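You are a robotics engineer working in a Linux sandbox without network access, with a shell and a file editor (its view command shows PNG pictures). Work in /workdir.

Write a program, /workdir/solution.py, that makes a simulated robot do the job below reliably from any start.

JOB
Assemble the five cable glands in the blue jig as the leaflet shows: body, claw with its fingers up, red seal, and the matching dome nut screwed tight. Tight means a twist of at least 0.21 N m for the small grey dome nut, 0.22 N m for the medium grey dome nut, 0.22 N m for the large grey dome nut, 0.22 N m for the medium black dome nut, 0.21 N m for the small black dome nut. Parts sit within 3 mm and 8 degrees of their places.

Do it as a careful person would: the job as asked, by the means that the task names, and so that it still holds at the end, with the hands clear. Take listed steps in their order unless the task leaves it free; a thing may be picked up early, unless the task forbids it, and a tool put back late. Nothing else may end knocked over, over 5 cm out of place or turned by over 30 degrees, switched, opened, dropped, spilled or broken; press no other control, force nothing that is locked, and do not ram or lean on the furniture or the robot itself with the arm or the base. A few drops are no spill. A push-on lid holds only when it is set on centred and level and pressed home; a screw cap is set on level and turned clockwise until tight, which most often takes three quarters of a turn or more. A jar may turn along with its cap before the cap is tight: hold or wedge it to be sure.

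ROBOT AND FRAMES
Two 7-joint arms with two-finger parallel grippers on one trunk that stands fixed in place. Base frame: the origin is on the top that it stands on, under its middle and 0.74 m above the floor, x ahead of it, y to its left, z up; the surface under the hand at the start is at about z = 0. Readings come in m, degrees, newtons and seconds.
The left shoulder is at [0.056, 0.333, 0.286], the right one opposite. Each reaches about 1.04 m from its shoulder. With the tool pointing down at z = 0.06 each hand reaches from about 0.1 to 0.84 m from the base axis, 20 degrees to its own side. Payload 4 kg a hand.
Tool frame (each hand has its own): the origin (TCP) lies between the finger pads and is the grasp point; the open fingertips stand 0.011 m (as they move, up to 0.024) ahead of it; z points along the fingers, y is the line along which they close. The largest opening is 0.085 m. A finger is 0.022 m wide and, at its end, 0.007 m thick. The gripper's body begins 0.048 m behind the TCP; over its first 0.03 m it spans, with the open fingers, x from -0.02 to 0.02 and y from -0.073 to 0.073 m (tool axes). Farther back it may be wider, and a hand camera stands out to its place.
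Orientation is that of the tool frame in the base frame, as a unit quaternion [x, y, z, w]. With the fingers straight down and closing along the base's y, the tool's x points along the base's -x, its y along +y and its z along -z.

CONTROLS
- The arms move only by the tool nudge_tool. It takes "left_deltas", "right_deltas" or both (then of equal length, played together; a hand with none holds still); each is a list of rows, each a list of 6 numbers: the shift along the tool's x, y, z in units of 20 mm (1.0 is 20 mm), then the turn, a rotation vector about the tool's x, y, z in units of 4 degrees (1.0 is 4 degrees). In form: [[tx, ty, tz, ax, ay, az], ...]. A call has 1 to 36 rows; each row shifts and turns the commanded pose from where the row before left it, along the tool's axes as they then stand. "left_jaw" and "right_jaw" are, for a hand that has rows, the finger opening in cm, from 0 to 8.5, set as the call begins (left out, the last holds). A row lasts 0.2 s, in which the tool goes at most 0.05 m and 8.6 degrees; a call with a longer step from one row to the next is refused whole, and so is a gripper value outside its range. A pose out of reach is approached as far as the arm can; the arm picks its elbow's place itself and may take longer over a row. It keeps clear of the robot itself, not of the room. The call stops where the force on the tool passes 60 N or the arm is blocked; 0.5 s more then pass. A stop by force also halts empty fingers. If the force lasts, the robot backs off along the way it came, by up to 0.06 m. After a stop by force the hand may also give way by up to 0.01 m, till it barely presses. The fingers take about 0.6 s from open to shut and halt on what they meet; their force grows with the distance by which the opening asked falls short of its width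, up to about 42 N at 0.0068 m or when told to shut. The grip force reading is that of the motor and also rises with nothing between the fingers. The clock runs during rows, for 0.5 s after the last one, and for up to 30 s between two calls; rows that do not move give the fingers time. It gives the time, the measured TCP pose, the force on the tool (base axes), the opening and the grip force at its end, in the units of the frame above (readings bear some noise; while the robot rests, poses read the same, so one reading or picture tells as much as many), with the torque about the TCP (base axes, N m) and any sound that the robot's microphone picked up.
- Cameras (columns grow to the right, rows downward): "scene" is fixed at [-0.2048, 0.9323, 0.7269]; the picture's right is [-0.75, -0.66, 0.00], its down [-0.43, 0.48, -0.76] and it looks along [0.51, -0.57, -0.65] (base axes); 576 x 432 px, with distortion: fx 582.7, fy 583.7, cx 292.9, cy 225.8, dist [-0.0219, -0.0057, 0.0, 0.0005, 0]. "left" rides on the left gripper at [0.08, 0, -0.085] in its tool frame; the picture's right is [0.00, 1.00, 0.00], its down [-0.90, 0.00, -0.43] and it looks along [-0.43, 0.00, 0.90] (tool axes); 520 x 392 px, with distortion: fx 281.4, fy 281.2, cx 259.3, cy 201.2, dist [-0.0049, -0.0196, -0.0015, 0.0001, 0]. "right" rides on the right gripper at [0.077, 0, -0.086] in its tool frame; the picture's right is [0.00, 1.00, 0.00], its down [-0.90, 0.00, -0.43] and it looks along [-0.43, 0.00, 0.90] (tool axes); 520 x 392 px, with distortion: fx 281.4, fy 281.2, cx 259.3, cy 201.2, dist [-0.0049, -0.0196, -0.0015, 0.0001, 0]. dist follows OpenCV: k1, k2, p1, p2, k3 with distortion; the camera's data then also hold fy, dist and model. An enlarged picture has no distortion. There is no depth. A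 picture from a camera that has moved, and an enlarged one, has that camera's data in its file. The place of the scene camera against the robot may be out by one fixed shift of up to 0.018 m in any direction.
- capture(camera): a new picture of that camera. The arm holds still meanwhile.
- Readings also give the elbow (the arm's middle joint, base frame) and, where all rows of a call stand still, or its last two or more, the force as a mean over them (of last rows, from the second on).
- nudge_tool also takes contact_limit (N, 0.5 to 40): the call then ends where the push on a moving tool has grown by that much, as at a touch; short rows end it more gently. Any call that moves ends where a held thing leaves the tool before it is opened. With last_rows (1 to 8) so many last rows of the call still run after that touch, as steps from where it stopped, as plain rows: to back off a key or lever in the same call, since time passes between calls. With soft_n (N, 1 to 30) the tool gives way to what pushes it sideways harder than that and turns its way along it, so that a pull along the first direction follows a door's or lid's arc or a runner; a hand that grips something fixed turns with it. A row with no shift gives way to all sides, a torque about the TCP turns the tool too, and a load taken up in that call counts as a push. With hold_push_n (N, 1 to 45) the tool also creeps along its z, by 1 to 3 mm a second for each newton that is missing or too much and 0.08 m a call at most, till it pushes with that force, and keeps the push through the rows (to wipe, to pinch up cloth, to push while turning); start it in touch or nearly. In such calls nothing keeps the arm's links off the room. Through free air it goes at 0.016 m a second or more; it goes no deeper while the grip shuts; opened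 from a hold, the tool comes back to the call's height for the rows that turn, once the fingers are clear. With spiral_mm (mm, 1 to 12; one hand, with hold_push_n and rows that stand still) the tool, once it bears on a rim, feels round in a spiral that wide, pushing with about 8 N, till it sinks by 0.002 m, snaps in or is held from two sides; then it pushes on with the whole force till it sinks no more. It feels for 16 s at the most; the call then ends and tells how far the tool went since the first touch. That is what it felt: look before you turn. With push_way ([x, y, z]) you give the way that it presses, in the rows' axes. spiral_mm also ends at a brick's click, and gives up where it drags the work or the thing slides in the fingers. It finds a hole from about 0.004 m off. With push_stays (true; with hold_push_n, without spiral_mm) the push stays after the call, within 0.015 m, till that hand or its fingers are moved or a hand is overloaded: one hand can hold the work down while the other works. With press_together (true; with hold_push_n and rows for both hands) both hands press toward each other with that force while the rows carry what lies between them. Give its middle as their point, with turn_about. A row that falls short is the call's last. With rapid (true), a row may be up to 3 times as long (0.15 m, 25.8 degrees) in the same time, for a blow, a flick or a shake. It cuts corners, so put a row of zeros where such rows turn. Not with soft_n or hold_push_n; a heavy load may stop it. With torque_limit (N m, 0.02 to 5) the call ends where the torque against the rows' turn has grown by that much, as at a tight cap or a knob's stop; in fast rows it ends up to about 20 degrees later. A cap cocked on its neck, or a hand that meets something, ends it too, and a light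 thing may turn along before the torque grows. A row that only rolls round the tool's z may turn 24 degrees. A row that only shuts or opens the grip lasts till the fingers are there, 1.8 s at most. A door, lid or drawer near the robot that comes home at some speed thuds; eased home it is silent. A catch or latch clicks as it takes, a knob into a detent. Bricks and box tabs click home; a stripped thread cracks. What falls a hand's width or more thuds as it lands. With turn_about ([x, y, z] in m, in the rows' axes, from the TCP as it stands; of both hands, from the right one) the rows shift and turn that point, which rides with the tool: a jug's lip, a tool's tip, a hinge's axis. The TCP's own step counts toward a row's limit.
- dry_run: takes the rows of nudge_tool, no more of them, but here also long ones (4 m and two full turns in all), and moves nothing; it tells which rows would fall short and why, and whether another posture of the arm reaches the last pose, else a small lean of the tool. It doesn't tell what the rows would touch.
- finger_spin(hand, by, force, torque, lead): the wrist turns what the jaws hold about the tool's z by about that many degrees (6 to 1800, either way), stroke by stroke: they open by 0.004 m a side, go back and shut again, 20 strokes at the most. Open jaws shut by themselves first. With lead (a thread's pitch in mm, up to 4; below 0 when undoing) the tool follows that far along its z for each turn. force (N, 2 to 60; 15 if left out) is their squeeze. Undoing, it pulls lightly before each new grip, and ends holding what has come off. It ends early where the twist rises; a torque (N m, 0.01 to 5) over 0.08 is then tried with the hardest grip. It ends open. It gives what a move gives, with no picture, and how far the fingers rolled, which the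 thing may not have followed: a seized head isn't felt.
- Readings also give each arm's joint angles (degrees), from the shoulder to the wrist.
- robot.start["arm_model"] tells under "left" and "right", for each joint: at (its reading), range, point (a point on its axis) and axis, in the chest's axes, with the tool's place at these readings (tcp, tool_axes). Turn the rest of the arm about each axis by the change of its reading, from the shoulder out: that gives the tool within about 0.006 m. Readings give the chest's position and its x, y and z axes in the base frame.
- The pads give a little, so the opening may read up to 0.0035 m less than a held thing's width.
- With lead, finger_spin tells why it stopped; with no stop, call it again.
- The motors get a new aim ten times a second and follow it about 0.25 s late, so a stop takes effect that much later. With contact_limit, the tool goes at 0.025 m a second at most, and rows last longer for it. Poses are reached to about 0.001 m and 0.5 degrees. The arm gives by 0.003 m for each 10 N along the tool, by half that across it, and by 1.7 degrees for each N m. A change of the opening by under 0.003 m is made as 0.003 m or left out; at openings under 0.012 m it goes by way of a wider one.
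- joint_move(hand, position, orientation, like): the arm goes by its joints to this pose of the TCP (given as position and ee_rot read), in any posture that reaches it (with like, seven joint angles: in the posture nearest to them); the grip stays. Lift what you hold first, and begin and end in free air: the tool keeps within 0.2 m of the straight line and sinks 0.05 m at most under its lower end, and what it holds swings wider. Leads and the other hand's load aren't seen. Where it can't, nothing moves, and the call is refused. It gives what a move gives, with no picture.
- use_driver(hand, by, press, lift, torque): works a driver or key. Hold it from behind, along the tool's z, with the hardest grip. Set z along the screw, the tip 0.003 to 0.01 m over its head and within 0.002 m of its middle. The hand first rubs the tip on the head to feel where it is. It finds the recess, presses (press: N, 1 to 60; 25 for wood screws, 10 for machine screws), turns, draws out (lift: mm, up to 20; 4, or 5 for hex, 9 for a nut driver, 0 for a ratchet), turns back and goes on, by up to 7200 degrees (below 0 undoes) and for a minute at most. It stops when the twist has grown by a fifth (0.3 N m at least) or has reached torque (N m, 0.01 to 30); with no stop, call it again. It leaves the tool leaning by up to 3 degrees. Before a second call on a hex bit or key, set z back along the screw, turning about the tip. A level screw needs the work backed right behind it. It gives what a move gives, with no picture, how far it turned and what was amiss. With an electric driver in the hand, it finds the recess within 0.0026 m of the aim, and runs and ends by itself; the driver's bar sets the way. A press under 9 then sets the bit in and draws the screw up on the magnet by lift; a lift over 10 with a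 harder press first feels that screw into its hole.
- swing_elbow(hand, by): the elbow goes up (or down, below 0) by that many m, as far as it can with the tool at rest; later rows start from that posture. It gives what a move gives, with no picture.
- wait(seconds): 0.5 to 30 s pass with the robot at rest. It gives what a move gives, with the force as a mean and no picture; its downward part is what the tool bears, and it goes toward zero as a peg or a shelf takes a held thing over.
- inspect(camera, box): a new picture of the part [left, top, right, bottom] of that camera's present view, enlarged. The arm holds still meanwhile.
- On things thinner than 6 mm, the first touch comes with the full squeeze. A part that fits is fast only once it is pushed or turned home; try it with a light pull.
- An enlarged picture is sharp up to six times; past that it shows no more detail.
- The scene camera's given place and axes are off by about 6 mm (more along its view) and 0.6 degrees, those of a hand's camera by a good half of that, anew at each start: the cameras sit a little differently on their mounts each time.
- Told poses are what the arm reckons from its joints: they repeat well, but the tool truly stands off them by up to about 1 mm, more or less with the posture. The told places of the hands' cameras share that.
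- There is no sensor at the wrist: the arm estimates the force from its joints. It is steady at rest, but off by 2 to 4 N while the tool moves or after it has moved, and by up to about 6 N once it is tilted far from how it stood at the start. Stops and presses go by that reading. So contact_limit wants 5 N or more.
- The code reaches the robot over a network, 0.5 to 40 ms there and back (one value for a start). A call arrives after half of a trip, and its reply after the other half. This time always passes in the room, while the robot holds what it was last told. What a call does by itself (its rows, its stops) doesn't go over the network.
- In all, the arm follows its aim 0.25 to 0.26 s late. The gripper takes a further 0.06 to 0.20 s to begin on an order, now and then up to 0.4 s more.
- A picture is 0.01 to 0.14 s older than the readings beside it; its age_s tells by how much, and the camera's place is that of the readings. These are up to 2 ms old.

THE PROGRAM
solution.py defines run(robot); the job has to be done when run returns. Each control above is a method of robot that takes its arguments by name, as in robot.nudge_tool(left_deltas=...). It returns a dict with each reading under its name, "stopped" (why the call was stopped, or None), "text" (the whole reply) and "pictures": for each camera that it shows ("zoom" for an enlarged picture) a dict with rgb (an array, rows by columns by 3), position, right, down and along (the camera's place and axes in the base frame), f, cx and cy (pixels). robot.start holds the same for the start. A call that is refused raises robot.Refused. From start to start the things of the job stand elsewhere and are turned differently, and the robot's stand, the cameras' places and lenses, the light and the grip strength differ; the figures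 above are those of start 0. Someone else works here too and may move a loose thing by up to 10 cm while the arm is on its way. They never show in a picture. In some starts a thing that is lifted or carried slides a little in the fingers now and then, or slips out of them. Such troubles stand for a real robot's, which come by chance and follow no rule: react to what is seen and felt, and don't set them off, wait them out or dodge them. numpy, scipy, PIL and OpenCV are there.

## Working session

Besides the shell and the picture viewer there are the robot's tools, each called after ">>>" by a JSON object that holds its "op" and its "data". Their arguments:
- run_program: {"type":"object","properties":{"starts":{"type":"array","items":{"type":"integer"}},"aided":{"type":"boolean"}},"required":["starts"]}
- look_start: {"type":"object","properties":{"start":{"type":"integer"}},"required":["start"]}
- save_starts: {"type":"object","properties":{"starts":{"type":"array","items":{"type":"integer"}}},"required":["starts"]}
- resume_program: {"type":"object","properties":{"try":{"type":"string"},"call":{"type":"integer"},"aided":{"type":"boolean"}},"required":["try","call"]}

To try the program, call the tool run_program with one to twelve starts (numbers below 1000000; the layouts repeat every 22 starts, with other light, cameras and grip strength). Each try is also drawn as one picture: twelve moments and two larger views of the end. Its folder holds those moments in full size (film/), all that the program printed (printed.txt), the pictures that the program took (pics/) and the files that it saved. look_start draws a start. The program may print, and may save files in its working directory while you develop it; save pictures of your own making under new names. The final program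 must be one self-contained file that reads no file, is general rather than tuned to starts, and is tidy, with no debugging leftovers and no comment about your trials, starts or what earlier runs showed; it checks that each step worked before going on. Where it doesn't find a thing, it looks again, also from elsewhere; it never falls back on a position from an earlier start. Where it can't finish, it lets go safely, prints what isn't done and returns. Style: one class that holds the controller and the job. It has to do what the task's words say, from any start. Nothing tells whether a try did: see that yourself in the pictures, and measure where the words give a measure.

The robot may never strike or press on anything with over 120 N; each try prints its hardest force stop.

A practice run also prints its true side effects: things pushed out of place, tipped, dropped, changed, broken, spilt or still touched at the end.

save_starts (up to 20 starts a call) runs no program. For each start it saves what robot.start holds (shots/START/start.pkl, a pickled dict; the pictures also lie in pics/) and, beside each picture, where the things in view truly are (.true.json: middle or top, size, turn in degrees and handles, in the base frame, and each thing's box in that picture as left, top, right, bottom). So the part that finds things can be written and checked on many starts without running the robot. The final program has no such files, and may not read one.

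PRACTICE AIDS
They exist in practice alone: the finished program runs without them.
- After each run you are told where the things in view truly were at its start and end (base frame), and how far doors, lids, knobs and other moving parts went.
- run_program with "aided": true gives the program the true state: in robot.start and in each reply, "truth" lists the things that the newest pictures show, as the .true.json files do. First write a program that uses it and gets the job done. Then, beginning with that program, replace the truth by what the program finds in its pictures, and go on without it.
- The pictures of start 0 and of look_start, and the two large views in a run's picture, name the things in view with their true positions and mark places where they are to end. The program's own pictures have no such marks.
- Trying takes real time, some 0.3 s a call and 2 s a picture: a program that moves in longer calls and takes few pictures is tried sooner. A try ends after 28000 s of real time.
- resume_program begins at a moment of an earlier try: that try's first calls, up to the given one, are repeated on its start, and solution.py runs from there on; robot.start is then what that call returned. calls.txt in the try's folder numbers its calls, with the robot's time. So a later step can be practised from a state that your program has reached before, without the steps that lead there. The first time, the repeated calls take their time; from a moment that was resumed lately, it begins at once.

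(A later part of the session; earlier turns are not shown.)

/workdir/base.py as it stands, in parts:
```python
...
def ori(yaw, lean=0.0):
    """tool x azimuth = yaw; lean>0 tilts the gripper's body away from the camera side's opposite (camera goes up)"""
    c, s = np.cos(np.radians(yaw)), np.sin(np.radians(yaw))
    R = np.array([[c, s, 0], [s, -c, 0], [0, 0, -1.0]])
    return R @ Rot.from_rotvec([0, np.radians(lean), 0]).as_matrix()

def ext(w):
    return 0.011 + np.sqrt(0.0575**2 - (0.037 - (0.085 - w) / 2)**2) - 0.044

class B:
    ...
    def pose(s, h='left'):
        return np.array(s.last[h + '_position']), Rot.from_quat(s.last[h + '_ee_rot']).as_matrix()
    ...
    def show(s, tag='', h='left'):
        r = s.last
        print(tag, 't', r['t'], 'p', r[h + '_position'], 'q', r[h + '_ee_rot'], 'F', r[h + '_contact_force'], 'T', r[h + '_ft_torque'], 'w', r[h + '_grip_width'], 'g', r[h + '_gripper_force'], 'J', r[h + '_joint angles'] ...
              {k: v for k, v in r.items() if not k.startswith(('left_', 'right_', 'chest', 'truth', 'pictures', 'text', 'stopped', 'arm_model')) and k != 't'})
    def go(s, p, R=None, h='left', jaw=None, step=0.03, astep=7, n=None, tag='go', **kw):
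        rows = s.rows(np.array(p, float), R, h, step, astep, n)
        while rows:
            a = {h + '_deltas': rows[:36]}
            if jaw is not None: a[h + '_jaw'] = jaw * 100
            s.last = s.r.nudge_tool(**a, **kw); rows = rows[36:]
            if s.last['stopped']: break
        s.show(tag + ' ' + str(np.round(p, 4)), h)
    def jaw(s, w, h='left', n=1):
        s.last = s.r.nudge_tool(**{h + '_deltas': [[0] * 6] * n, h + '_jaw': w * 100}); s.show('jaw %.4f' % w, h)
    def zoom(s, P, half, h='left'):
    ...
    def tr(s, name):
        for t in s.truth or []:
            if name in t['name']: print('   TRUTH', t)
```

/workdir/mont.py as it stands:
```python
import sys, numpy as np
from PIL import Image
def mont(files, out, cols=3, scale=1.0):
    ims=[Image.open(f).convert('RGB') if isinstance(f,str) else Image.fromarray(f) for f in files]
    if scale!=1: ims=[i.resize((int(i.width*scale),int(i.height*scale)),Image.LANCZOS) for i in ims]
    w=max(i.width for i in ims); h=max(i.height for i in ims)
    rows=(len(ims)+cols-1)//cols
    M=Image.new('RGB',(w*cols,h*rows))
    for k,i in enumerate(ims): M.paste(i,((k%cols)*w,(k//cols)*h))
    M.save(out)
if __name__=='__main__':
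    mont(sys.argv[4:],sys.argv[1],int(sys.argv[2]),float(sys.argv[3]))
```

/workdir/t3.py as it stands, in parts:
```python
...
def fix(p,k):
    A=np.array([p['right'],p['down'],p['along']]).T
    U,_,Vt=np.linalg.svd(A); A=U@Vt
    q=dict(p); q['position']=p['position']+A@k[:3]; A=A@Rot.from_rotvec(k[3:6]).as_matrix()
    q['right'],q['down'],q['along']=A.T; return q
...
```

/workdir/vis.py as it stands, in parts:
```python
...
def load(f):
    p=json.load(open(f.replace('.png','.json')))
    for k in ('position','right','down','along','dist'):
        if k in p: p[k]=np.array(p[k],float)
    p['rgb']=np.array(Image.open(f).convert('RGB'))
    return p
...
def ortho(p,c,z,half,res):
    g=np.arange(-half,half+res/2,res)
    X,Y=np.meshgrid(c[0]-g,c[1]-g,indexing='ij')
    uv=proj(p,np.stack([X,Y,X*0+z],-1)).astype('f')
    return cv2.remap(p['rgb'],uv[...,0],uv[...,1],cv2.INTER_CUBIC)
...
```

View /workdir/pics/a.png

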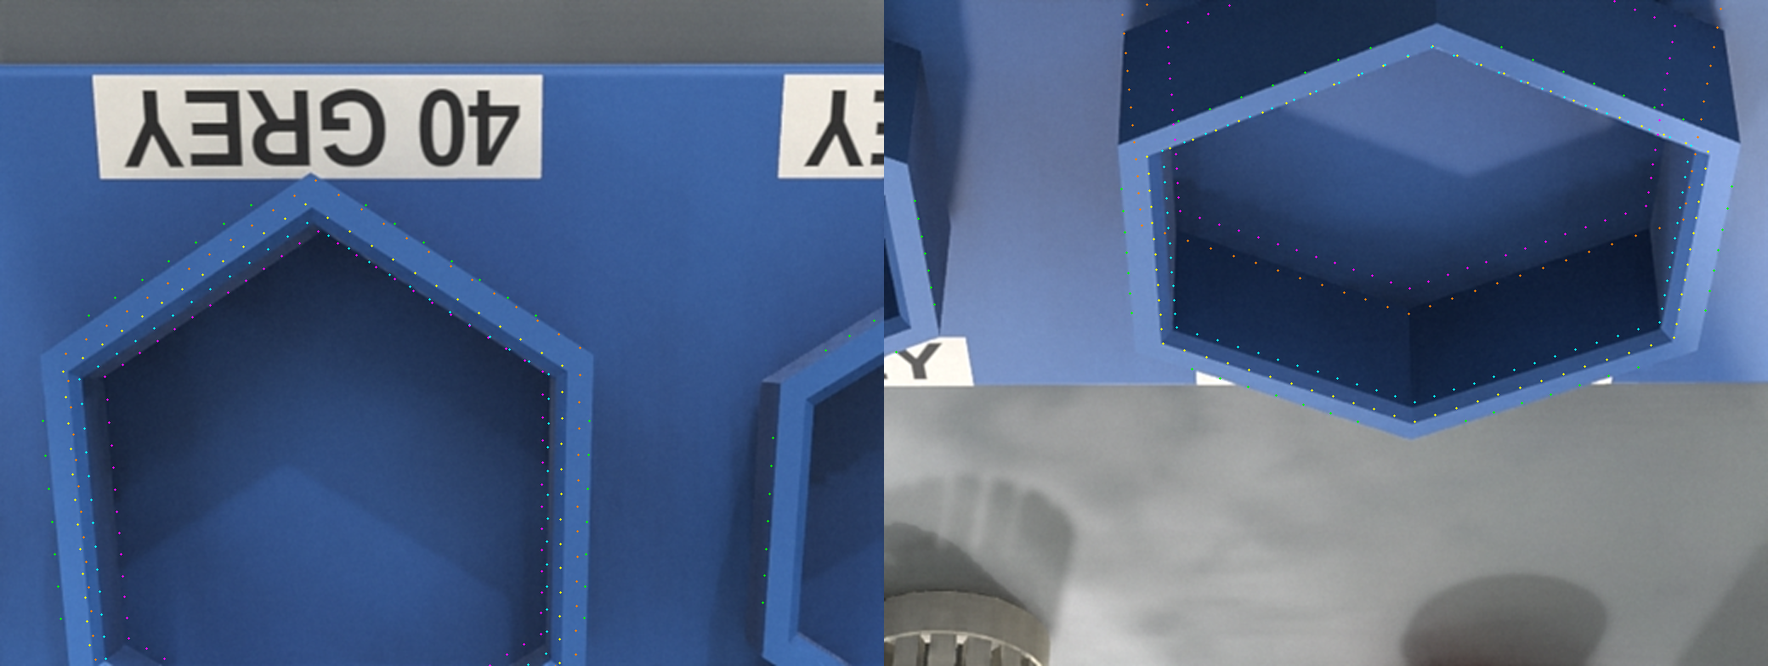

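```bash
cd /workdir; cat >> base.py <<'EOF'
    def at(s, p, R=None, **kw):
        s.go(p, R, **kw); s.go(p, R, tag='fine')
    def pick(s, c, tip, w, yaw=90, lean=0, squeeze=0.003, gap=0.012):
        R = ori(yaw, lean); z = R[:, 2]
        p = np.array([c[0], c[1], tip]) - z * ext(w)
        s.go(p + [0, 0, 0.07], R, jaw=w + gap)
        s.at(p, R)
        s.jaw(w - squeeze)
        s.go(p + [0, 0, 0.08], R)
        s.zoom(s.pose()[0] + z * 0.025, 0.04)
    def over(s, c, tip, w, yaw=90, lean=0):
        R = ori(yaw, lean); z = R[:, 2]
        return np.array([c[0], c[1], tip]) - z * ext(w), R
EOF
cat > t6.py <<'EOF'
from t3 import *
k=np.load('cam4.npy')
p=fix(load(D+'021_left.png'),k)
o=ortho(p,(0.40,0.38),0.025,0.15,0.0003).copy()
for x in np.arange(0.26,0.55,0.02):
    for y in np.arange(0.24,0.53,0.02):
        cv2.drawMarker(o,(int((0.53-y)/0.0003),int((0.55-x)/0.0003)),(0,255,0),markerSize=6)
Image.fromarray(o[:600]).save('pics/a.png')
EOF
python3 t6.py
cat > exp.py <<'EOF'
def run(robot):
    b = B(robot)
    b.go([0.37, -0.25, 0.33], None, h='right')
    K = (0.2918, 0.4738)
    b.go([0.35, 0.5, 0.2], ori(100, 0))
    b.pick((0.414, 0.598), 0.018, 0.034)
    p, R = b.over(K, 0.045, 0.034); b.go(p + [0, 0, 0.05], R); b.at(p, R)
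    b.go(p - [0, 0, 0.028], R, contact_limit=8, step=0.004)
    b.last = robot.wait(seconds=0.5); b.show('wait')
    b.zoom([*K, 0.025], 0.045); b.tr('medium grey gland body')
    b.jaw(0.046); b.go(p + [0, 0, 0.06], R)
    b.zoom([*K, 0.025], 0.045); b.tr('medium grey gland body')
    b.pick((0.33, 0.639), 0.0115, 0.028)
    p, R = b.over(K, 0.053, 0.028); b.go(p + [0, 0, 0.04], R); b.at(p, R)
    b.go(p - [0, 0, 0.022], R, contact_limit=8, step=0.004)
    b.last = robot.wait(seconds=0.5); b.show('wait')
    b.zoom([*K, 0.035], 0.04); b.tr('medium claw')
    b.jaw(0.040); b.go(p + [0, 0, 0.06], R)
    b.zoom([*K, 0.035], 0.04); b.tr('medium claw')
    b.pick((0.122, 0.605), 0.0115, 0.029)
    p, R = b.over(K, 0.061, 0.029); b.go(p + [0, 0, 0.04], R); b.at(p, R)
    b.go(p - [0, 0, 0.022], R, contact_limit=8, step=0.004)
    b.last = robot.wait(seconds=0.5); b.show('wait')
    b.zoom([*K, 0.04], 0.04); b.tr('medium seal')
    b.jaw(0.041); b.go(p + [0, 0, 0.06], R)
    b.zoom([*K, 0.04], 0.04); b.tr('medium seal')
EOF
cat base.py exp.py > solution.py
```

```text
(no output)
```

View /workdir/pics/a.png

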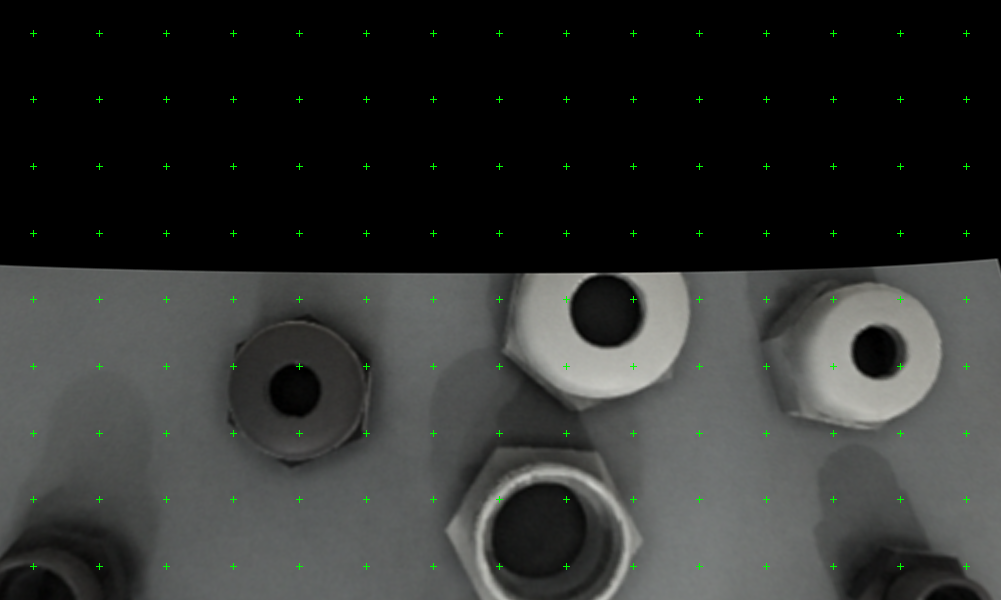

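>>> {"op": "run_program", "data": {"starts": [4], "aided": true}}

```text
start 4: the program ran to its end; ended at 50 s after 47 calls; force stops 0; side effects: none; picture: runs/007_start4/film.png
truly, at the start (base frame, m): small grey gland body middle [0.337, 0.148, 0.015], turned 3.0 degrees; small claw middle [0.179, 0.649, 0.009], turned -40.0 degrees; small seal middle [0.192, 0.223, 0.008], turned -51.0 degrees; medium grey gland body middle [0.414, 0.598, 0.015], turned 90.0 degrees; medium claw middle [0.33, 0.639, 0.009], turned -120.0 degrees; medium seal middle [0.15, 0.383, 0.008], turned 143.0 degrees; large grey gland body middle [0.387, 0.366, 0.015], turned -63.0 degrees; large claw middle [0.403, 0.677, 0.009], turned -1.0 degrees; large seal middle [0.441, 0.181, 0.008], turned -5.0 degrees; medium black gland body middle [0.365, 0.517, 0.015], turned -12.0 degrees; medium claw middle [0.172, 0.458, 0.009], turned -4.0 degrees; medium seal middle [0.122, 0.605, 0.008], turned -88.0 degrees; small black gland body middle [0.366, 0.251, 0.015], turned 174.0 degrees; small claw middle [0.174, 0.526, 0.009], turned -31.0 degrees; small seal middle [0.413, 0.117, 0.008], turned -81.0 degrees; small grey dome nut middle [0.205, 0.301, 0.012], turned -102.0 degrees
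truly, at the end (base frame, m): small grey gland body middle [0.337, 0.148, 0.015], turned 3.0 degrees; small claw middle [0.179, 0.649, 0.009], turned -40.0 degrees; small seal middle [0.192, 0.223, 0.008], turned -51.0 degrees; medium grey gland body middle [0.292, 0.472, 0.021], turned 89.0 degrees; medium claw middle [0.292, 0.473, 0.035], turned -121.0 degrees; medium seal middle [0.15, 0.383, 0.008], turned 143.0 degrees; large grey gland body middle [0.387, 0.366, 0.015], turned -63.0 degrees; large claw middle [0.403, 0.677, 0.009], turned -1.0 degrees; large seal middle [0.441, 0.181, 0.008], turned -5.0 degrees; medium black gland body middle [0.365, 0.517, 0.015], turned -12.0 degrees; medium claw middle [0.172, 0.458, 0.009], turned -4.0 degrees; medium seal middle [0.292, 0.472, 0.046], turned -87.0 degrees; small black gland body middle [0.366, 0.251, 0.015], turned 174.0 degrees; small claw middle [0.174, 0.526, 0.009], turned -31.0 degrees; small seal middle [0.413, 0.117, 0.008], turned -81.0 degrees; small grey dome nut middle [0.205, 0.301, 0.012], turned -102.0 degrees
8, -0.001, 0.0] F [-1.5, 0.7, 1.1] T [-0.16, -0.21, 0.18] w 0.0281 g 7.1 J [-20.9, 13.6, 13.1, 132.9, -5.5, 34.1, -51.9] STOP None {"left joints allow a turn about the tool's z of": [330.0, -210.0]}
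go [0.2918 0.4738 0.0848] t 43.7 p [0.291, 0.4743, 0.0853] q [0.706, 0.708, -0.002, 0.001] F [-1.4, 1.2, -1.7] T [-0.22, -0.15, 0.13] w 0.0281 g 6.8 J [-25.4, 19.9, 8.8, 135.9, -7.5, 24.7, -49.8] STOP None {"left joints allow a turn about the tool's z of": [320.0, -200.0]}
fine [0.2918 0.4738 0.0848] t 44.4 p [0.2926, 0.4734, 0.0844] q [0.709, 0.705, 0.0, -0.002] F [-2.4, -0.8, -0.9] T [0.07, -0.31, 0.13] w 0.0281 g 6.6 J [-24.2, 20.1, 9.2, 136.0, -6.8, 24.4, -50.7] STOP None {"left joints allow a turn about the tool's z of": [320.0, -200.0]}
go [0.2918 0.4738 0.0628] t 46.4 p [0.2914, 0.4731, 0.0677] q [0.707, 0.707, 0.001, -0.001] F [-1.0, -0.3, -0.2] T [0.04, -0.22, 0.12] w 0.0283 g 5.8 J [-25.7, 23.0, 7.8, 137.3, -8.5, 20.0, -49.2] STOP stopped in row 6 (left hand): the force on the tool changed by as much as was asked; the commanded pose now lies on the row's line, as far along as the tool got {"left joints allow a turn about the tool's z of": [310.0, -200.0]}
wait t 47.5 p [0.2912, 0.4748, 0.0681] q [0.707, 0.707, 0.004, 0.001] F [-1.5, -1.4, -0.1] T [0.13, -0.24, 0.18] w 0.0281 g 6.0 J [-26.4, 22.9, 7.5, 137.5, -8.7, 19.6, -48.6] STOP None {}
   TRUTH {'name': 'medium seal', 'centre': [0.15, 0.383, 0.008], 'size': [0.029, 0.029, 0.016], 'yaw': 143.0, 'tilt': 0, 'foot_top_z': [0.0, 0.016]}
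   TRUTH {'name': 'medium seal', 'centre': [0.292, 0.475, 0.047], 'size': [0.029, 0.029, 0.016], 'yaw': -87.0, 'tilt': 21, 'foot_top_z': [0.033, 0.062]}
jaw 0.0410 t 48.7 p [0.2913, 0.4746, 0.0671] q [0.707, 0.707, 0.004, 0.001] F [-1.0, 0.1, -1.1] T [0.04, -0.2, 0.19] w 0.0411 g 0.1 J [-26.4, 23.1, 7.4, 137.6, -8.8, 19.3, -48.5] STOP None {"left joints allow a turn about the tool's z of": [310.0, -200.0]}
go [0.2918 0.4738 0.1448] t 49.8 p [0.2923, 0.4735, 0.1458] q [0.707, 0.708, 0.0, -0.001] F [0.0, 0.4, -0.5] T [0.04, -0.02, 0.03] w 0.0411 g 0.1 J [-21.3, 10.1, 12.1, 131.1, -3.2, 39.0, -54.3] STOP None {"left joints allow a turn about the tool's z of": [330.0, -210.0]}
   TRUTH {'name': 'medium seal', 'centre': [0.15, 0.383, 0.008], 'size': [0.029, 0.029, 0.016], 'yaw': 143.0, 'tilt': 0, 'foot_top_z': [0.0, 0.016]}
   TRUTH {'name': 'medium seal', 'centre': [0.292, 0.472, 0.046], 'size': [0.029, 0.029, 0.016], 'yaw': -87.0, 'tilt': 24, 'foot_top_z': [0.031, 0.062]}
```

```bash
cd /workdir; sed -i 's/{k: v for k, v in r.items() if not k.startswith((.left_., .right_.,/{k: v for k, v in r.items() if not k.startswith(("left joints", "right joints", "left_", "right_",/' base.py; sed 's/{"left joints.*//; s/ J \[[^]]*\]//; s/STOP None//' runs/007_start4/printed.txt | cut -c1-210; python3 mont.py pics/a.png 5 0.7 $(ls runs/007_start4/pics/*.png | grep -v 000_)
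```

```text
go [ 0.37 -0.25  0.33] t 2.8 p [0.3697, -0.2504, 0.3299] q [0.0, 1.0, 0.002, 0.0] F [1.5, -3.3, -1.9] T [0.57, 0.35, 0.05] w 0.0853 g 0.1  {"right joints allow a turn about the tool's z of": [340.0, -10.0]}
go [0.35 0.5  0.2 ] t 5.7 p [0.3498, 0.5, 0.2] q [0.644, 0.765, -0.003, 0.0] F [-0.2, 2.7, -1.5] T [-0.32, -0.1, 0.06] w 0.0853 g 0.0  
go [0.414  0.598  0.1113] t 7.2 p [0.4148, 0.5994, 0.1122] q [0.706, 0.708, 0.0, 0.0] F [-0.5, 0.4, -0.1] T [-0.12, -0.1, 0.02] w 0.0463 g 0.1  
go [0.414  0.598  0.0413] t 8.4 p [0.4134, 0.598, 0.0418] q [0.705, 0.709, 0.001, -0.001] F [-0.9, 1.7, 2.2] T [-0.29, -0.1, 0.07] w 0.0463 g 0.0  
fine [0.414  0.598  0.0413] t 9.1 p [0.4147, 0.5972, 0.0409] q [0.709, 0.705, 0.001, -0.001] F [-0.7, 1.0, 2.7] T [-0.21, -0.12, 0.09] w 0.0463 g 0.1  
jaw 0.0310 t 10.1 p [0.414, 0.597, 0.0411] q [0.709, 0.705, 0.001, 0.0] F [-0.6, 1.1, 2.5] T [-0.18, -0.1, 0.11] w 0.0343 g 17.0  
go [0.414  0.598  0.1213] t 11.3 p [0.414, 0.5988, 0.122] q [0.706, 0.708, 0.002, -0.001] F [-1.0, 1.5, -3.2] T [-0.14, -0.22, -0.02] w 0.0343 g 17.3  
go [0.2918 0.4738 0.1183] t 13.1 p [0.2916, 0.4735, 0.1183] q [0.709, 0.705, -0.002, 0.002] F [0.6, -0.2, -0.3] T [0.04, 0.17, 0.11] w 0.0343 g 17.5  
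go [0.2918 0.4738 0.0683] t 14.0 p [0.2923, 0.4742, 0.0674] q [0.706, 0.708, 0.002, -0.001] F [0.4, 0.8, -1.9] T [-0.18, 0.18, 0.08] w 0.0343 g 17.5  
fine [0.2918 0.4738 0.0683] t 14.8 p [0.2915, 0.4738, 0.0687] q [0.706, 0.708, 0.002, -0.001] F [-0.2, 1.2, -2.6] T [-0.21, 0.08, 0.06] w 0.0343 g 16.7  
go [0.2918 0.4738 0.0403] t 16.6 p [0.2911, 0.4742, 0.0531] q [0.707, 0.708, -0.001, 0.003] F [-0.9, 0.9, 0.6] T [-0.08, -0.03, 0.16] w 0.0343 g 17.0 STOP stopped in row 6 (left hand): the force on the tool cha
wait t 17.6 p [0.2913, 0.4742, 0.0531] q [0.707, 0.708, -0.001, 0.003] F [-0.8, 0.9, 0.4] T [-0.09, -0.03, 0.16] w 0.0343 g 17.0  {}
   TRUTH {'name': 'medium grey gland body', 'centre': [0.291, 0.475, 0.027], 'size': [0.042, 0.048, 0.03], 'yaw': 90.0, 'tilt': 0, 'foot_top_z': [0.012, 0.042]}
jaw 0.0460 t 18.6 p [0.2913, 0.4742, 0.053] q [0.707, 0.708, -0.001, 0.003] F [-0.5, 0.9, -0.1] T [-0.1, -0.03, 0.16] w 0.0455 g 0.1  
go [0.2918 0.4738 0.1283] t 19.7 p [0.2918, 0.4731, 0.1283] q [0.71, 0.705, -0.001, -0.002] F [0.0, 0.8, 0.2] T [-0.09, -0.06, -0.04] w 0.0455 g 0.0  
   TRUTH {'name': 'medium grey gland body', 'centre': [0.292, 0.472, 0.021], 'size': [0.042, 0.048, 0.03], 'yaw': 90.0, 'tilt': 0, 'foot_top_z': [0.006, 0.036]}
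go [0.33   0.639  0.1054] t 21.5 p [0.3295, 0.6397, 0.1053] q [0.707, 0.708, -0.001, -0.002] F [1.5, 0.4, 1.1] T [-0.03, 0.17, 0.08] w 0.0395 g 0.0  
go [0.33   0.639  0.0354] t 22.7 p [0.3302, 0.6385, 0.0351] q [0.707, 0.708, -0.002, 0.002] F [1.7, 0.2, 3.1] T [-0.01, 0.16, 0.08] w 0.0395 g 0.1  
fine [0.33   0.639  0.0354] t 23.4 p [0.3299, 0.6395, 0.0355] q [0.706, 0.708, 0.005, 0.0] F [1.3, 1.1, 1.2] T [-0.16, 0.13, 0.07] w 0.0395 g 0.0  
jaw 0.0250 t 24.3 p [0.3299, 0.6395, 0.0357] q [0.706, 0.708, 0.006, -0.001] F [1.2, 1.4, 1.3] T [-0.21, 0.1, 0.07] w 0.0283 g 16.8  
go [0.33   0.639  0.1154] t 25.5 p [0.3301, 0.6391, 0.1158] q [0.707, 0.708, -0.001, 0.002] F [-0.5, 0.8, -1.4] T [-0.15, -0.05, 0.02] w 0.0283 g 17.3  
go [0.2918 0.4738 0.1169] t 27.3 p [0.2916, 0.4744, 0.117] q [0.71, 0.705, -0.003, -0.001] F [1.6, 1.3, 0.7] T [-0.2, 0.29, 0.13] w 0.0283 g 17.1  
go [0.2918 0.4738 0.0769] t 28.2 p [0.2921, 0.4734, 0.0771] q [0.706, 0.708, 0.001, 0.002] F [-2.7, 1.5, -0.8] T [-0.16, -0.4, 0.0] w 0.0283 g 17.1  
fine [0.2918 0.4738 0.0769] t 28.9 p [0.2916, 0.4747, 0.0769] q [0.706, 0.708, 0.001, 0.002] F [-2.7, 1.5, -1.1] T [-0.14, -0.37, -0.01] w 0.0283 g 16.4  
go [0.2918 0.4738 0.0549] t 30.7 p [0.2915, 0.4732, 0.0616] q [0.706, 0.708, 0.002, -0.003] F [-0.4, 1.9, 2.2] T [-0.32, -0.08, 0.1] w 0.0283 g 17.1 STOP stopped in row 6 (left hand): the force on the tool chan
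wait t 31.7 p [0.2915, 0.4732, 0.0616] q [0.706, 0.708, 0.002, -0.003] F [-0.4, 1.9, 1.9] T [-0.32, -0.09, 0.1] w 0.0283 g 17.7  {}
   TRUTH {'name': 'medium claw', 'centre': [0.292, 0.473, 0.035], 'size': [0.029, 0.029, 0.018], 'yaw': -120.0, 'tilt': 0, 'foot_top_z': [0.026, 0.044]}
   TRUTH {'name': 'medium claw', 'centre': [0.172, 0.458, 0.009], 'size': [0.029, 0.029, 0.018], 'yaw': -4.0, 'tilt': 0, 'foot_top_z': [0.0, 0.018]}
jaw 0.0400 t 32.9 p [0.2916, 0.4733, 0.0616] q [0.707, 0.708, -0.002, -0.004] F [-0.6, 2.1, 1.4] T [-0.33, -0.12, 0.13] w 0.0395 g 0.0  
go [0.2918 0.4738 0.1369] t 34.1 p [0.2922, 0.4736, 0.137] q [0.709, 0.705, 0.002, 0.002] F [0.1, 2.1, 0.0] T [-0.18, 0.02, 0.04] w 0.0395 g 0.1  
   TRUTH {'name': 'medium claw', 'centre': [0.292, 0.473, 0.035], 'size': [0.029, 0.029, 0.018], 'yaw': -120.0, 'tilt': 0, 'foot_top_z': [0.026, 0.044]}
   TRUTH {'name': 'medium claw', 'centre': [0.172, 0.458, 0.009], 'size': [0.029, 0.029, 0.018], 'yaw': -4.0, 'tilt': 0, 'foot_top_z': [0.0, 0.018]}
go [0.122  0.605  0.1053] t 36.2 p [0.1203, 0.6046, 0.1054] q [0.706, 0.708, -0.001, 0.0] F [0.5, 1.7, 0.4] T [-0.15, 0.03, 0.16] w 0.0395 g 0.0  
go [0.122  0.605  0.0353] t 37.4 p [0.1225, 0.6054, 0.0353] q [0.706, 0.708, -0.002, -0.001] F [0.4, 2.2, 0.3] T [-0.26, 0.07, 0.17] w 0.0395 g 0.0  
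fine [0.122  0.605  0.0353] t 38.1 p [0.1223, 0.6052, 0.0353] q [0.707, 0.708, 0.002, 0.001] F [0.9, 2.1, 0.0] T [-0.26, 0.17, 0.12] w 0.0395 g 0.0  
jaw 0.0260 t 39.3 p [0.1223, 0.6052, 0.0353] q [0.707, 0.708, 0.002, 0.001] F [1.0, 2.0, -0.1] T [-0.25, 0.18, 0.11] w 0.0281 g 6.2  
go [0.122  0.605  0.1153] t 40.4 p [0.1215, 0.6046, 0.1164] q [0.709, 0.705, 0.001, -0.001] F [-0.7, -0.7, -0.8] T [0.09, -0.17, 0.07] w 0.0281 g 6.4  
go [0.2918 0.4738 0.1248] t 42.6 p [0.2929, 0.4737, 0.1236] q [0.706, 0.708, -0.001, 0.0] F [-1.5, 0.7, 1.1] T [-0.16, -0.21, 0.18] w 0.0281 g 7.1  
go [0.2918 0.4738 0.0848] t 43.7 p [0.291, 0.4743, 0.0853] q [0.706, 0.708, -0.002, 0.001] F [-1.4, 1.2, -1.7] T [-0.22, -0.15, 0.13] w 0.0281 g 6.8  
fine [0.2918 0.4738 0.0848] t 44.4 p [0.2926, 0.4734, 0.0844] q [0.709, 0.705, 0.0, -0.002] F [-2.4, -0.8, -0.9] T [0.07, -0.31, 0.13] w 0.0281 g 6.6  
go [0.2918 0.4738 0.0628] t 46.4 p [0.2914, 0.4731, 0.0677] q [0.707, 0.707, 0.001, -0.001] F [-1.0, -0.3, -0.2] T [0.04, -0.22, 0.12] w 0.0283 g 5.8 STOP stopped in row 6 (left hand): the force on the tool cha
wait t 47.5 p [0.2912, 0.4748, 0.0681] q [0.707, 0.707, 0.004, 0.001] F [-1.5, -1.4, -0.1] T [0.13, -0.24, 0.18] w 0.0281 g 6.0  {}
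   TRUTH {'name': 'medium seal', 'centre': [0.15, 0.383, 0.008], 'size': [0.029, 0.029, 0.016], 'yaw': 143.0, 'tilt': 0, 'foot_top_z': [0.0, 0.016]}
   TRUTH {'name': 'medium seal', 'centre': [0.292, 0.475, 0.047], 'size': [0.029, 0.029, 0.016], 'yaw': -87.0, 'tilt': 21, 'foot_top_z': [0.033, 0.062]}
jaw 0.0410 t 48.7 p [0.2913, 0.4746, 0.0671] q [0.707, 0.707, 0.004, 0.001] F [-1.0, 0.1, -1.1] T [0.04, -0.2, 0.19] w 0.0411 g 0.1  
go [0.2918 0.4738 0.1448] t 49.8 p [0.2923, 0.4735, 0.1458] q [0.707, 0.708, 0.0, -0.001] F [0.0, 0.4, -0.5] T [0.04, -0.02, 0.03] w 0.0411 g 0.1  
   TRUTH {'name': 'medium seal', 'centre': [0.15, 0.383, 0.008], 'size': [0.029, 0.029, 0.016], 'yaw': 143.0, 'tilt': 0, 'foot_top_z': [0.0, 0.016]}
   TRUTH {'name': 'medium seal', 'centre': [0.292, 0.472, 0.046], 'size': [0.029, 0.029, 0.016], 'yaw': -87.0, 'tilt': 24, 'foot_top_z': [0.031, 0.062]}
```

View /workdir/pics/a.png

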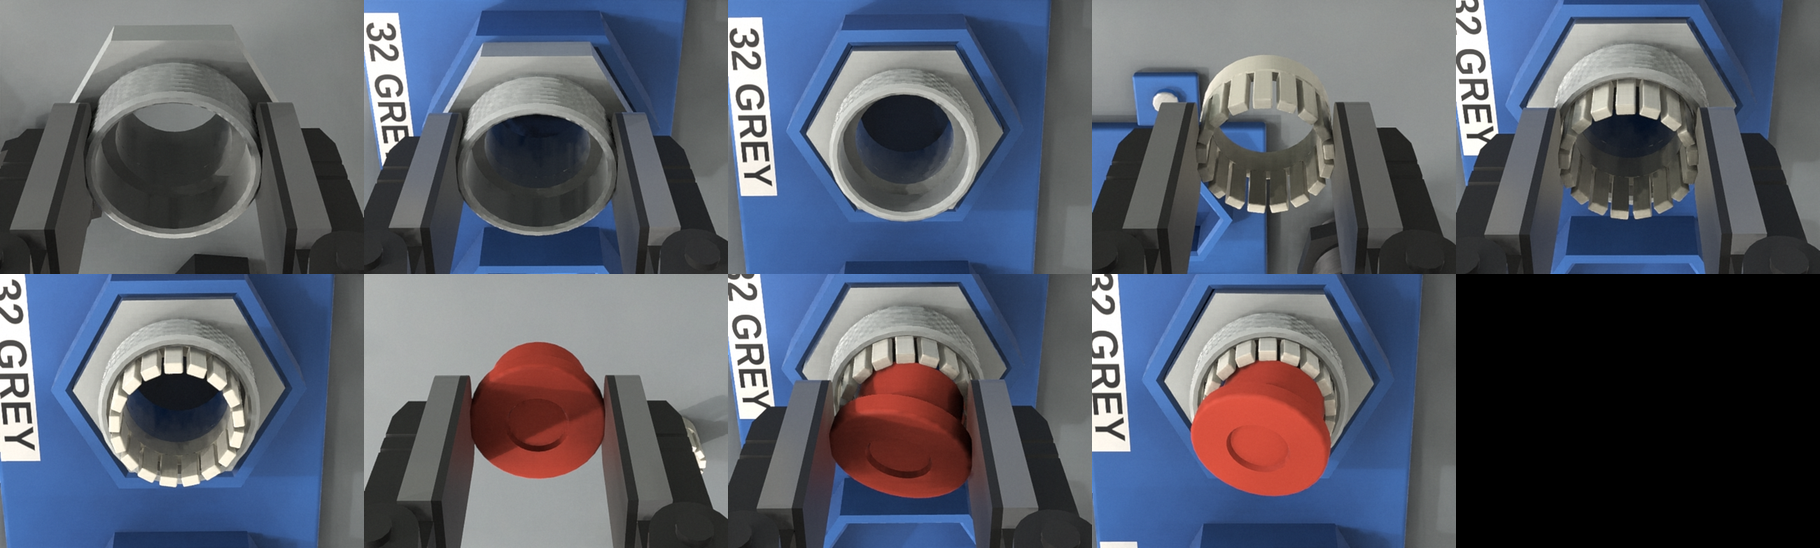

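```bash
cd /workdir; cat > exp.py <<'EOF'
def run(robot):
    b = B(robot)
    P, R = b.pose()
    def mv(p1, R1=None, n=1, tag='', pad=0, **kw):
        nonlocal P, R
        p1 = np.array(p1, float); R1 = R if R1 is None else R1
        rv = Rot.from_matrix(R.T @ R1).as_rotvec()
        rows = [[float(v) for v in [*((R @ Rot.from_rotvec(rv * i / n).as_matrix()).T @ (p1 - P) / n / .02), *(np.degrees(rv) / n / 4)]] for i in range(n)] + [[0]*6]*pad
        b.last = robot.nudge_tool(left_deltas=rows, **kw)
        d = (p1 - P) * 1000; P, R = p1, R1
        rep('%s d=%s n=%d' % (tag, np.round(d, 1), n))
    def rep(tag):
        p, Rm = b.pose()
        print('%-40s' % tag, 't', b.last['t'], 'err', np.round((p - P) * 1000, 1), 'rot', np.round(np.degrees(Rot.from_matrix(Rm @ R.T).as_rotvec()), 2), 'F', b.last['left_contact_force'], b.last['left_ft_torque'], b.last['stopped'])
    def wait(s):
        b.last = robot.wait(seconds=s); rep('wait')
    mv([0.35, 0.5, 0.15], ori(90), 14); wait(0.5); wait(2)
    for i in range(3): mv(P)
    for d in (0.0001, 0.0003, 0.001, 0.003):
        for sg in (1, 1, 1, -1, -1, -1): mv(P + [sg * d, 0, 0])
    for i in range(8): mv(P + [0, 0, -0.002])
    for i in range(4): mv(P + [0, 0, -0.01], n=5)
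    wait(0.5)
    for i in range(4): mv(P + [0, 0, 0.01], n=20)
    for i in range(4): mv(P + [0, 0, -0.01], n=1, pad=4)
    for i in range(4): mv(P + [0, 0, 0.01], n=4, contact_limit=8); 
    wait(0.5)
    for i in range(3):
        mv(P + [0, 0, 0.05], n=2); mv(P + [0, 0, -0.05], n=2)
EOF
cat base.py exp.py > solution.py
```

```text
(no output)
```

>>> {"op": "run_program", "data": {"starts": [4]}}

```text
start 4: the program ran to its end; ended at 77 s after 62 calls; force stops 0; side effects: none; picture: runs/008_start4/film.png
truly, at the start (base frame, m): small grey gland body middle [0.337, 0.148, 0.015], turned 3.0 degrees; small claw middle [0.179, 0.649, 0.009], turned -40.0 degrees; small seal middle [0.192, 0.223, 0.008], turned -51.0 degrees; medium grey gland body middle [0.414, 0.598, 0.015], turned 90.0 degrees; medium claw middle [0.33, 0.639, 0.009], turned -120.0 degrees; medium seal middle [0.15, 0.383, 0.008], turned 143.0 degrees; large grey gland body middle [0.387, 0.366, 0.015], turned -63.0 degrees; large claw middle [0.403, 0.677, 0.009], turned -1.0 degrees; large seal middle [0.441, 0.181, 0.008], turned -5.0 degrees; medium black gland body middle [0.365, 0.517, 0.015], turned -12.0 degrees; medium claw middle [0.172, 0.458, 0.009], turned -4.0 degrees; medium seal middle [0.122, 0.605, 0.008], turned -88.0 degrees; small black gland body middle [0.366, 0.251, 0.015], turned 174.0 degrees; small claw middle [0.174, 0.526, 0.009], turned -31.0 degrees; small seal middle [0.413, 0.117, 0.008], turned -81.0 degrees; small grey dome nut middle [0.205, 0.301, 0.012], turned -102.0 degrees
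truly, at the end (base frame, m): small grey gland body middle [0.337, 0.148, 0.015], turned 3.0 degrees; small claw middle [0.179, 0.649, 0.009], turned -40.0 degrees; small seal middle [0.192, 0.223, 0.008], turned -51.0 degrees; medium grey gland body middle [0.414, 0.598, 0.015], turned 90.0 degrees; medium claw middle [0.33, 0.639, 0.009], turned -120.0 degrees; medium seal middle [0.15, 0.383, 0.008], turned 143.0 degrees; large grey gland body middle [0.387, 0.366, 0.015], turned -63.0 degrees; large claw middle [0.403, 0.677, 0.009], turned -1.0 degrees; large seal middle [0.441, 0.181, 0.008], turned -5.0 degrees; medium black gland body middle [0.365, 0.517, 0.015], turned -12.0 degrees; medium claw middle [0.172, 0.458, 0.009], turned -4.0 degrees; medium seal middle [0.122, 0.605, 0.008], turned -88.0 degrees; small black gland body middle [0.366, 0.251, 0.015], turned 174.0 degrees; small claw middle [0.174, 0.526, 0.009], turned -31.0 degrees; small seal middle [0.413, 0.117, 0.008], turned -81.0 degrees; small grey dome nut middle [0.205, 0.301, 0.012], turned -102.0 degrees
[0.04, -0.26, -0.03] None
 d=[ 0.  0. 10.] n=20                    t 49.3 err [ 0.1  0.2 -1. ] rot [-0.16  0.    0.  ] F [1.3, 0.7, -1.5] [-0.13, 0.18, -0.04] None
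 d=[ 0.  0. 10.] n=20                    t 53.9 err [ 0.3  0.3 -0.8] rot [-0.16  0.   -0.16] F [-0.3, 1.9, -1.8] [-0.33, -0.02, 0.02] None
 d=[ 0.  0. 10.] n=20                    t 58.4 err [ 0.2  0.4 -0.5] rot [-0.16  0.   -0.16] F [-0.1, 1.0, -0.6] [-0.17, -0.02, -0.03] None
 d=[  0.   0. -10.] n=1                  t 60.0 err [-0.8  0.2 -0.2] rot [-0.16  0.   -0.16] F [-0.7, 0.7, -1.0] [-0.07, -0.07, 0.03] None
 d=[  0.   0. -10.] n=1                  t 61.5 err [-0.1  0.3 -0.8] rot [-0.16  0.    0.  ] F [-1.9, -0.2, 1.5] [-0.01, -0.31, 0.13] None
 d=[  0.   0. -10.] n=1                  t 63.0 err [-0.2  0.4 -0.7] rot [-0.16  0.    0.  ] F [0.1, 1.4, -0.6] [-0.17, 0.06, 0.14] None
 d=[  0.   0. -10.] n=1                  t 64.6 err [-0.4  0.2 -1. ] rot [-0.16  0.   -0.16] F [1.0, 0.3, -1.6] [-0.05, 0.22, 0.2] None
 d=[ 0.  0. 10.] n=4                     t 65.9 err [-0.2  0.3 -0.4] rot [-0.08 -0.08 -0.16] F [0.2, 0.1, -0.7] [-0.01, 0.1, 0.15] None
 d=[ 0.  0. 10.] n=4                     t 67.2 err [ 0.1  0.4 -0.5] rot [-0.08 -0.08 -0.16] F [-0.5, 0.7, -1.1] [-0.11, -0.08, 0.17] None
 d=[ 0.  0. 10.] n=4                     t 68.6 err [-0.4  0.3 -0.5] rot [-0.16  0.    0.  ] F [-0.6, 1.1, 0.2] [-0.19, -0.01, 0.12] None
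 d=[ 0.  0. 10.] n=4                     t 69.9 err [-0.1  0.2 -0.8] rot [-0.16  0.    0.  ] F [0.1, 1.8, 1.2] [-0.24, 0.11, 0.04] None
wait                                     t 71.0 err [-0.1  0.1 -0.9] rot [-0.16  0.    0.  ] F [0.1, 1.7, 1.2] [-0.23, 0.11, 0.03] None
 d=[ 0.  0. 50.] n=2                     t 71.9 err [ 0.   0.  -0.5] rot [-0.08 -0.08  0.  ] F [-0.2, 2.2, -1.2] [-0.31, 0.05, 0.09] None
 d=[  0.   0. -50.] n=2                  t 72.8 err [ 0.3  0.1 -0.3] rot [-0.24  0.08 -0.16] F [0.0, 0.8, 0.5] [-0.13, 0.06, 0.13] None
 d=[ 0.  0. 50.] n=2                     t 73.8 err [ 0.  -0.3 -0.5] rot [-0.08 -0.24  0.  ] F [0.2, 0.7, 0.5] [-0.12, 0.04, 0.01] None
 d=[  0.   0. -50.] n=2                  t 74.7 err [-0.3 -0.2 -1.2] rot [-0.24  0.08  0.  ] F [0.0, 1.9, -1.2] [-0.31, 0.02, 0.12] None
 d=[ 0.  0. 50.] n=2                     t 75.7 err [-0.3  0.1  0. ] rot [-0.08 -0.08  0.  ] F [-0.4, 1.3, -1.5] [-0.2, -0.2, 0.08] None
 d=[  0.   0. -50.] n=2                  t 76.6 err [-0.2  0.1 -0.8] rot [-0.24  0.08 -0.16] F [-0.4, -1.0, 0.9] [0.18, -0.1, 0.12] None
```

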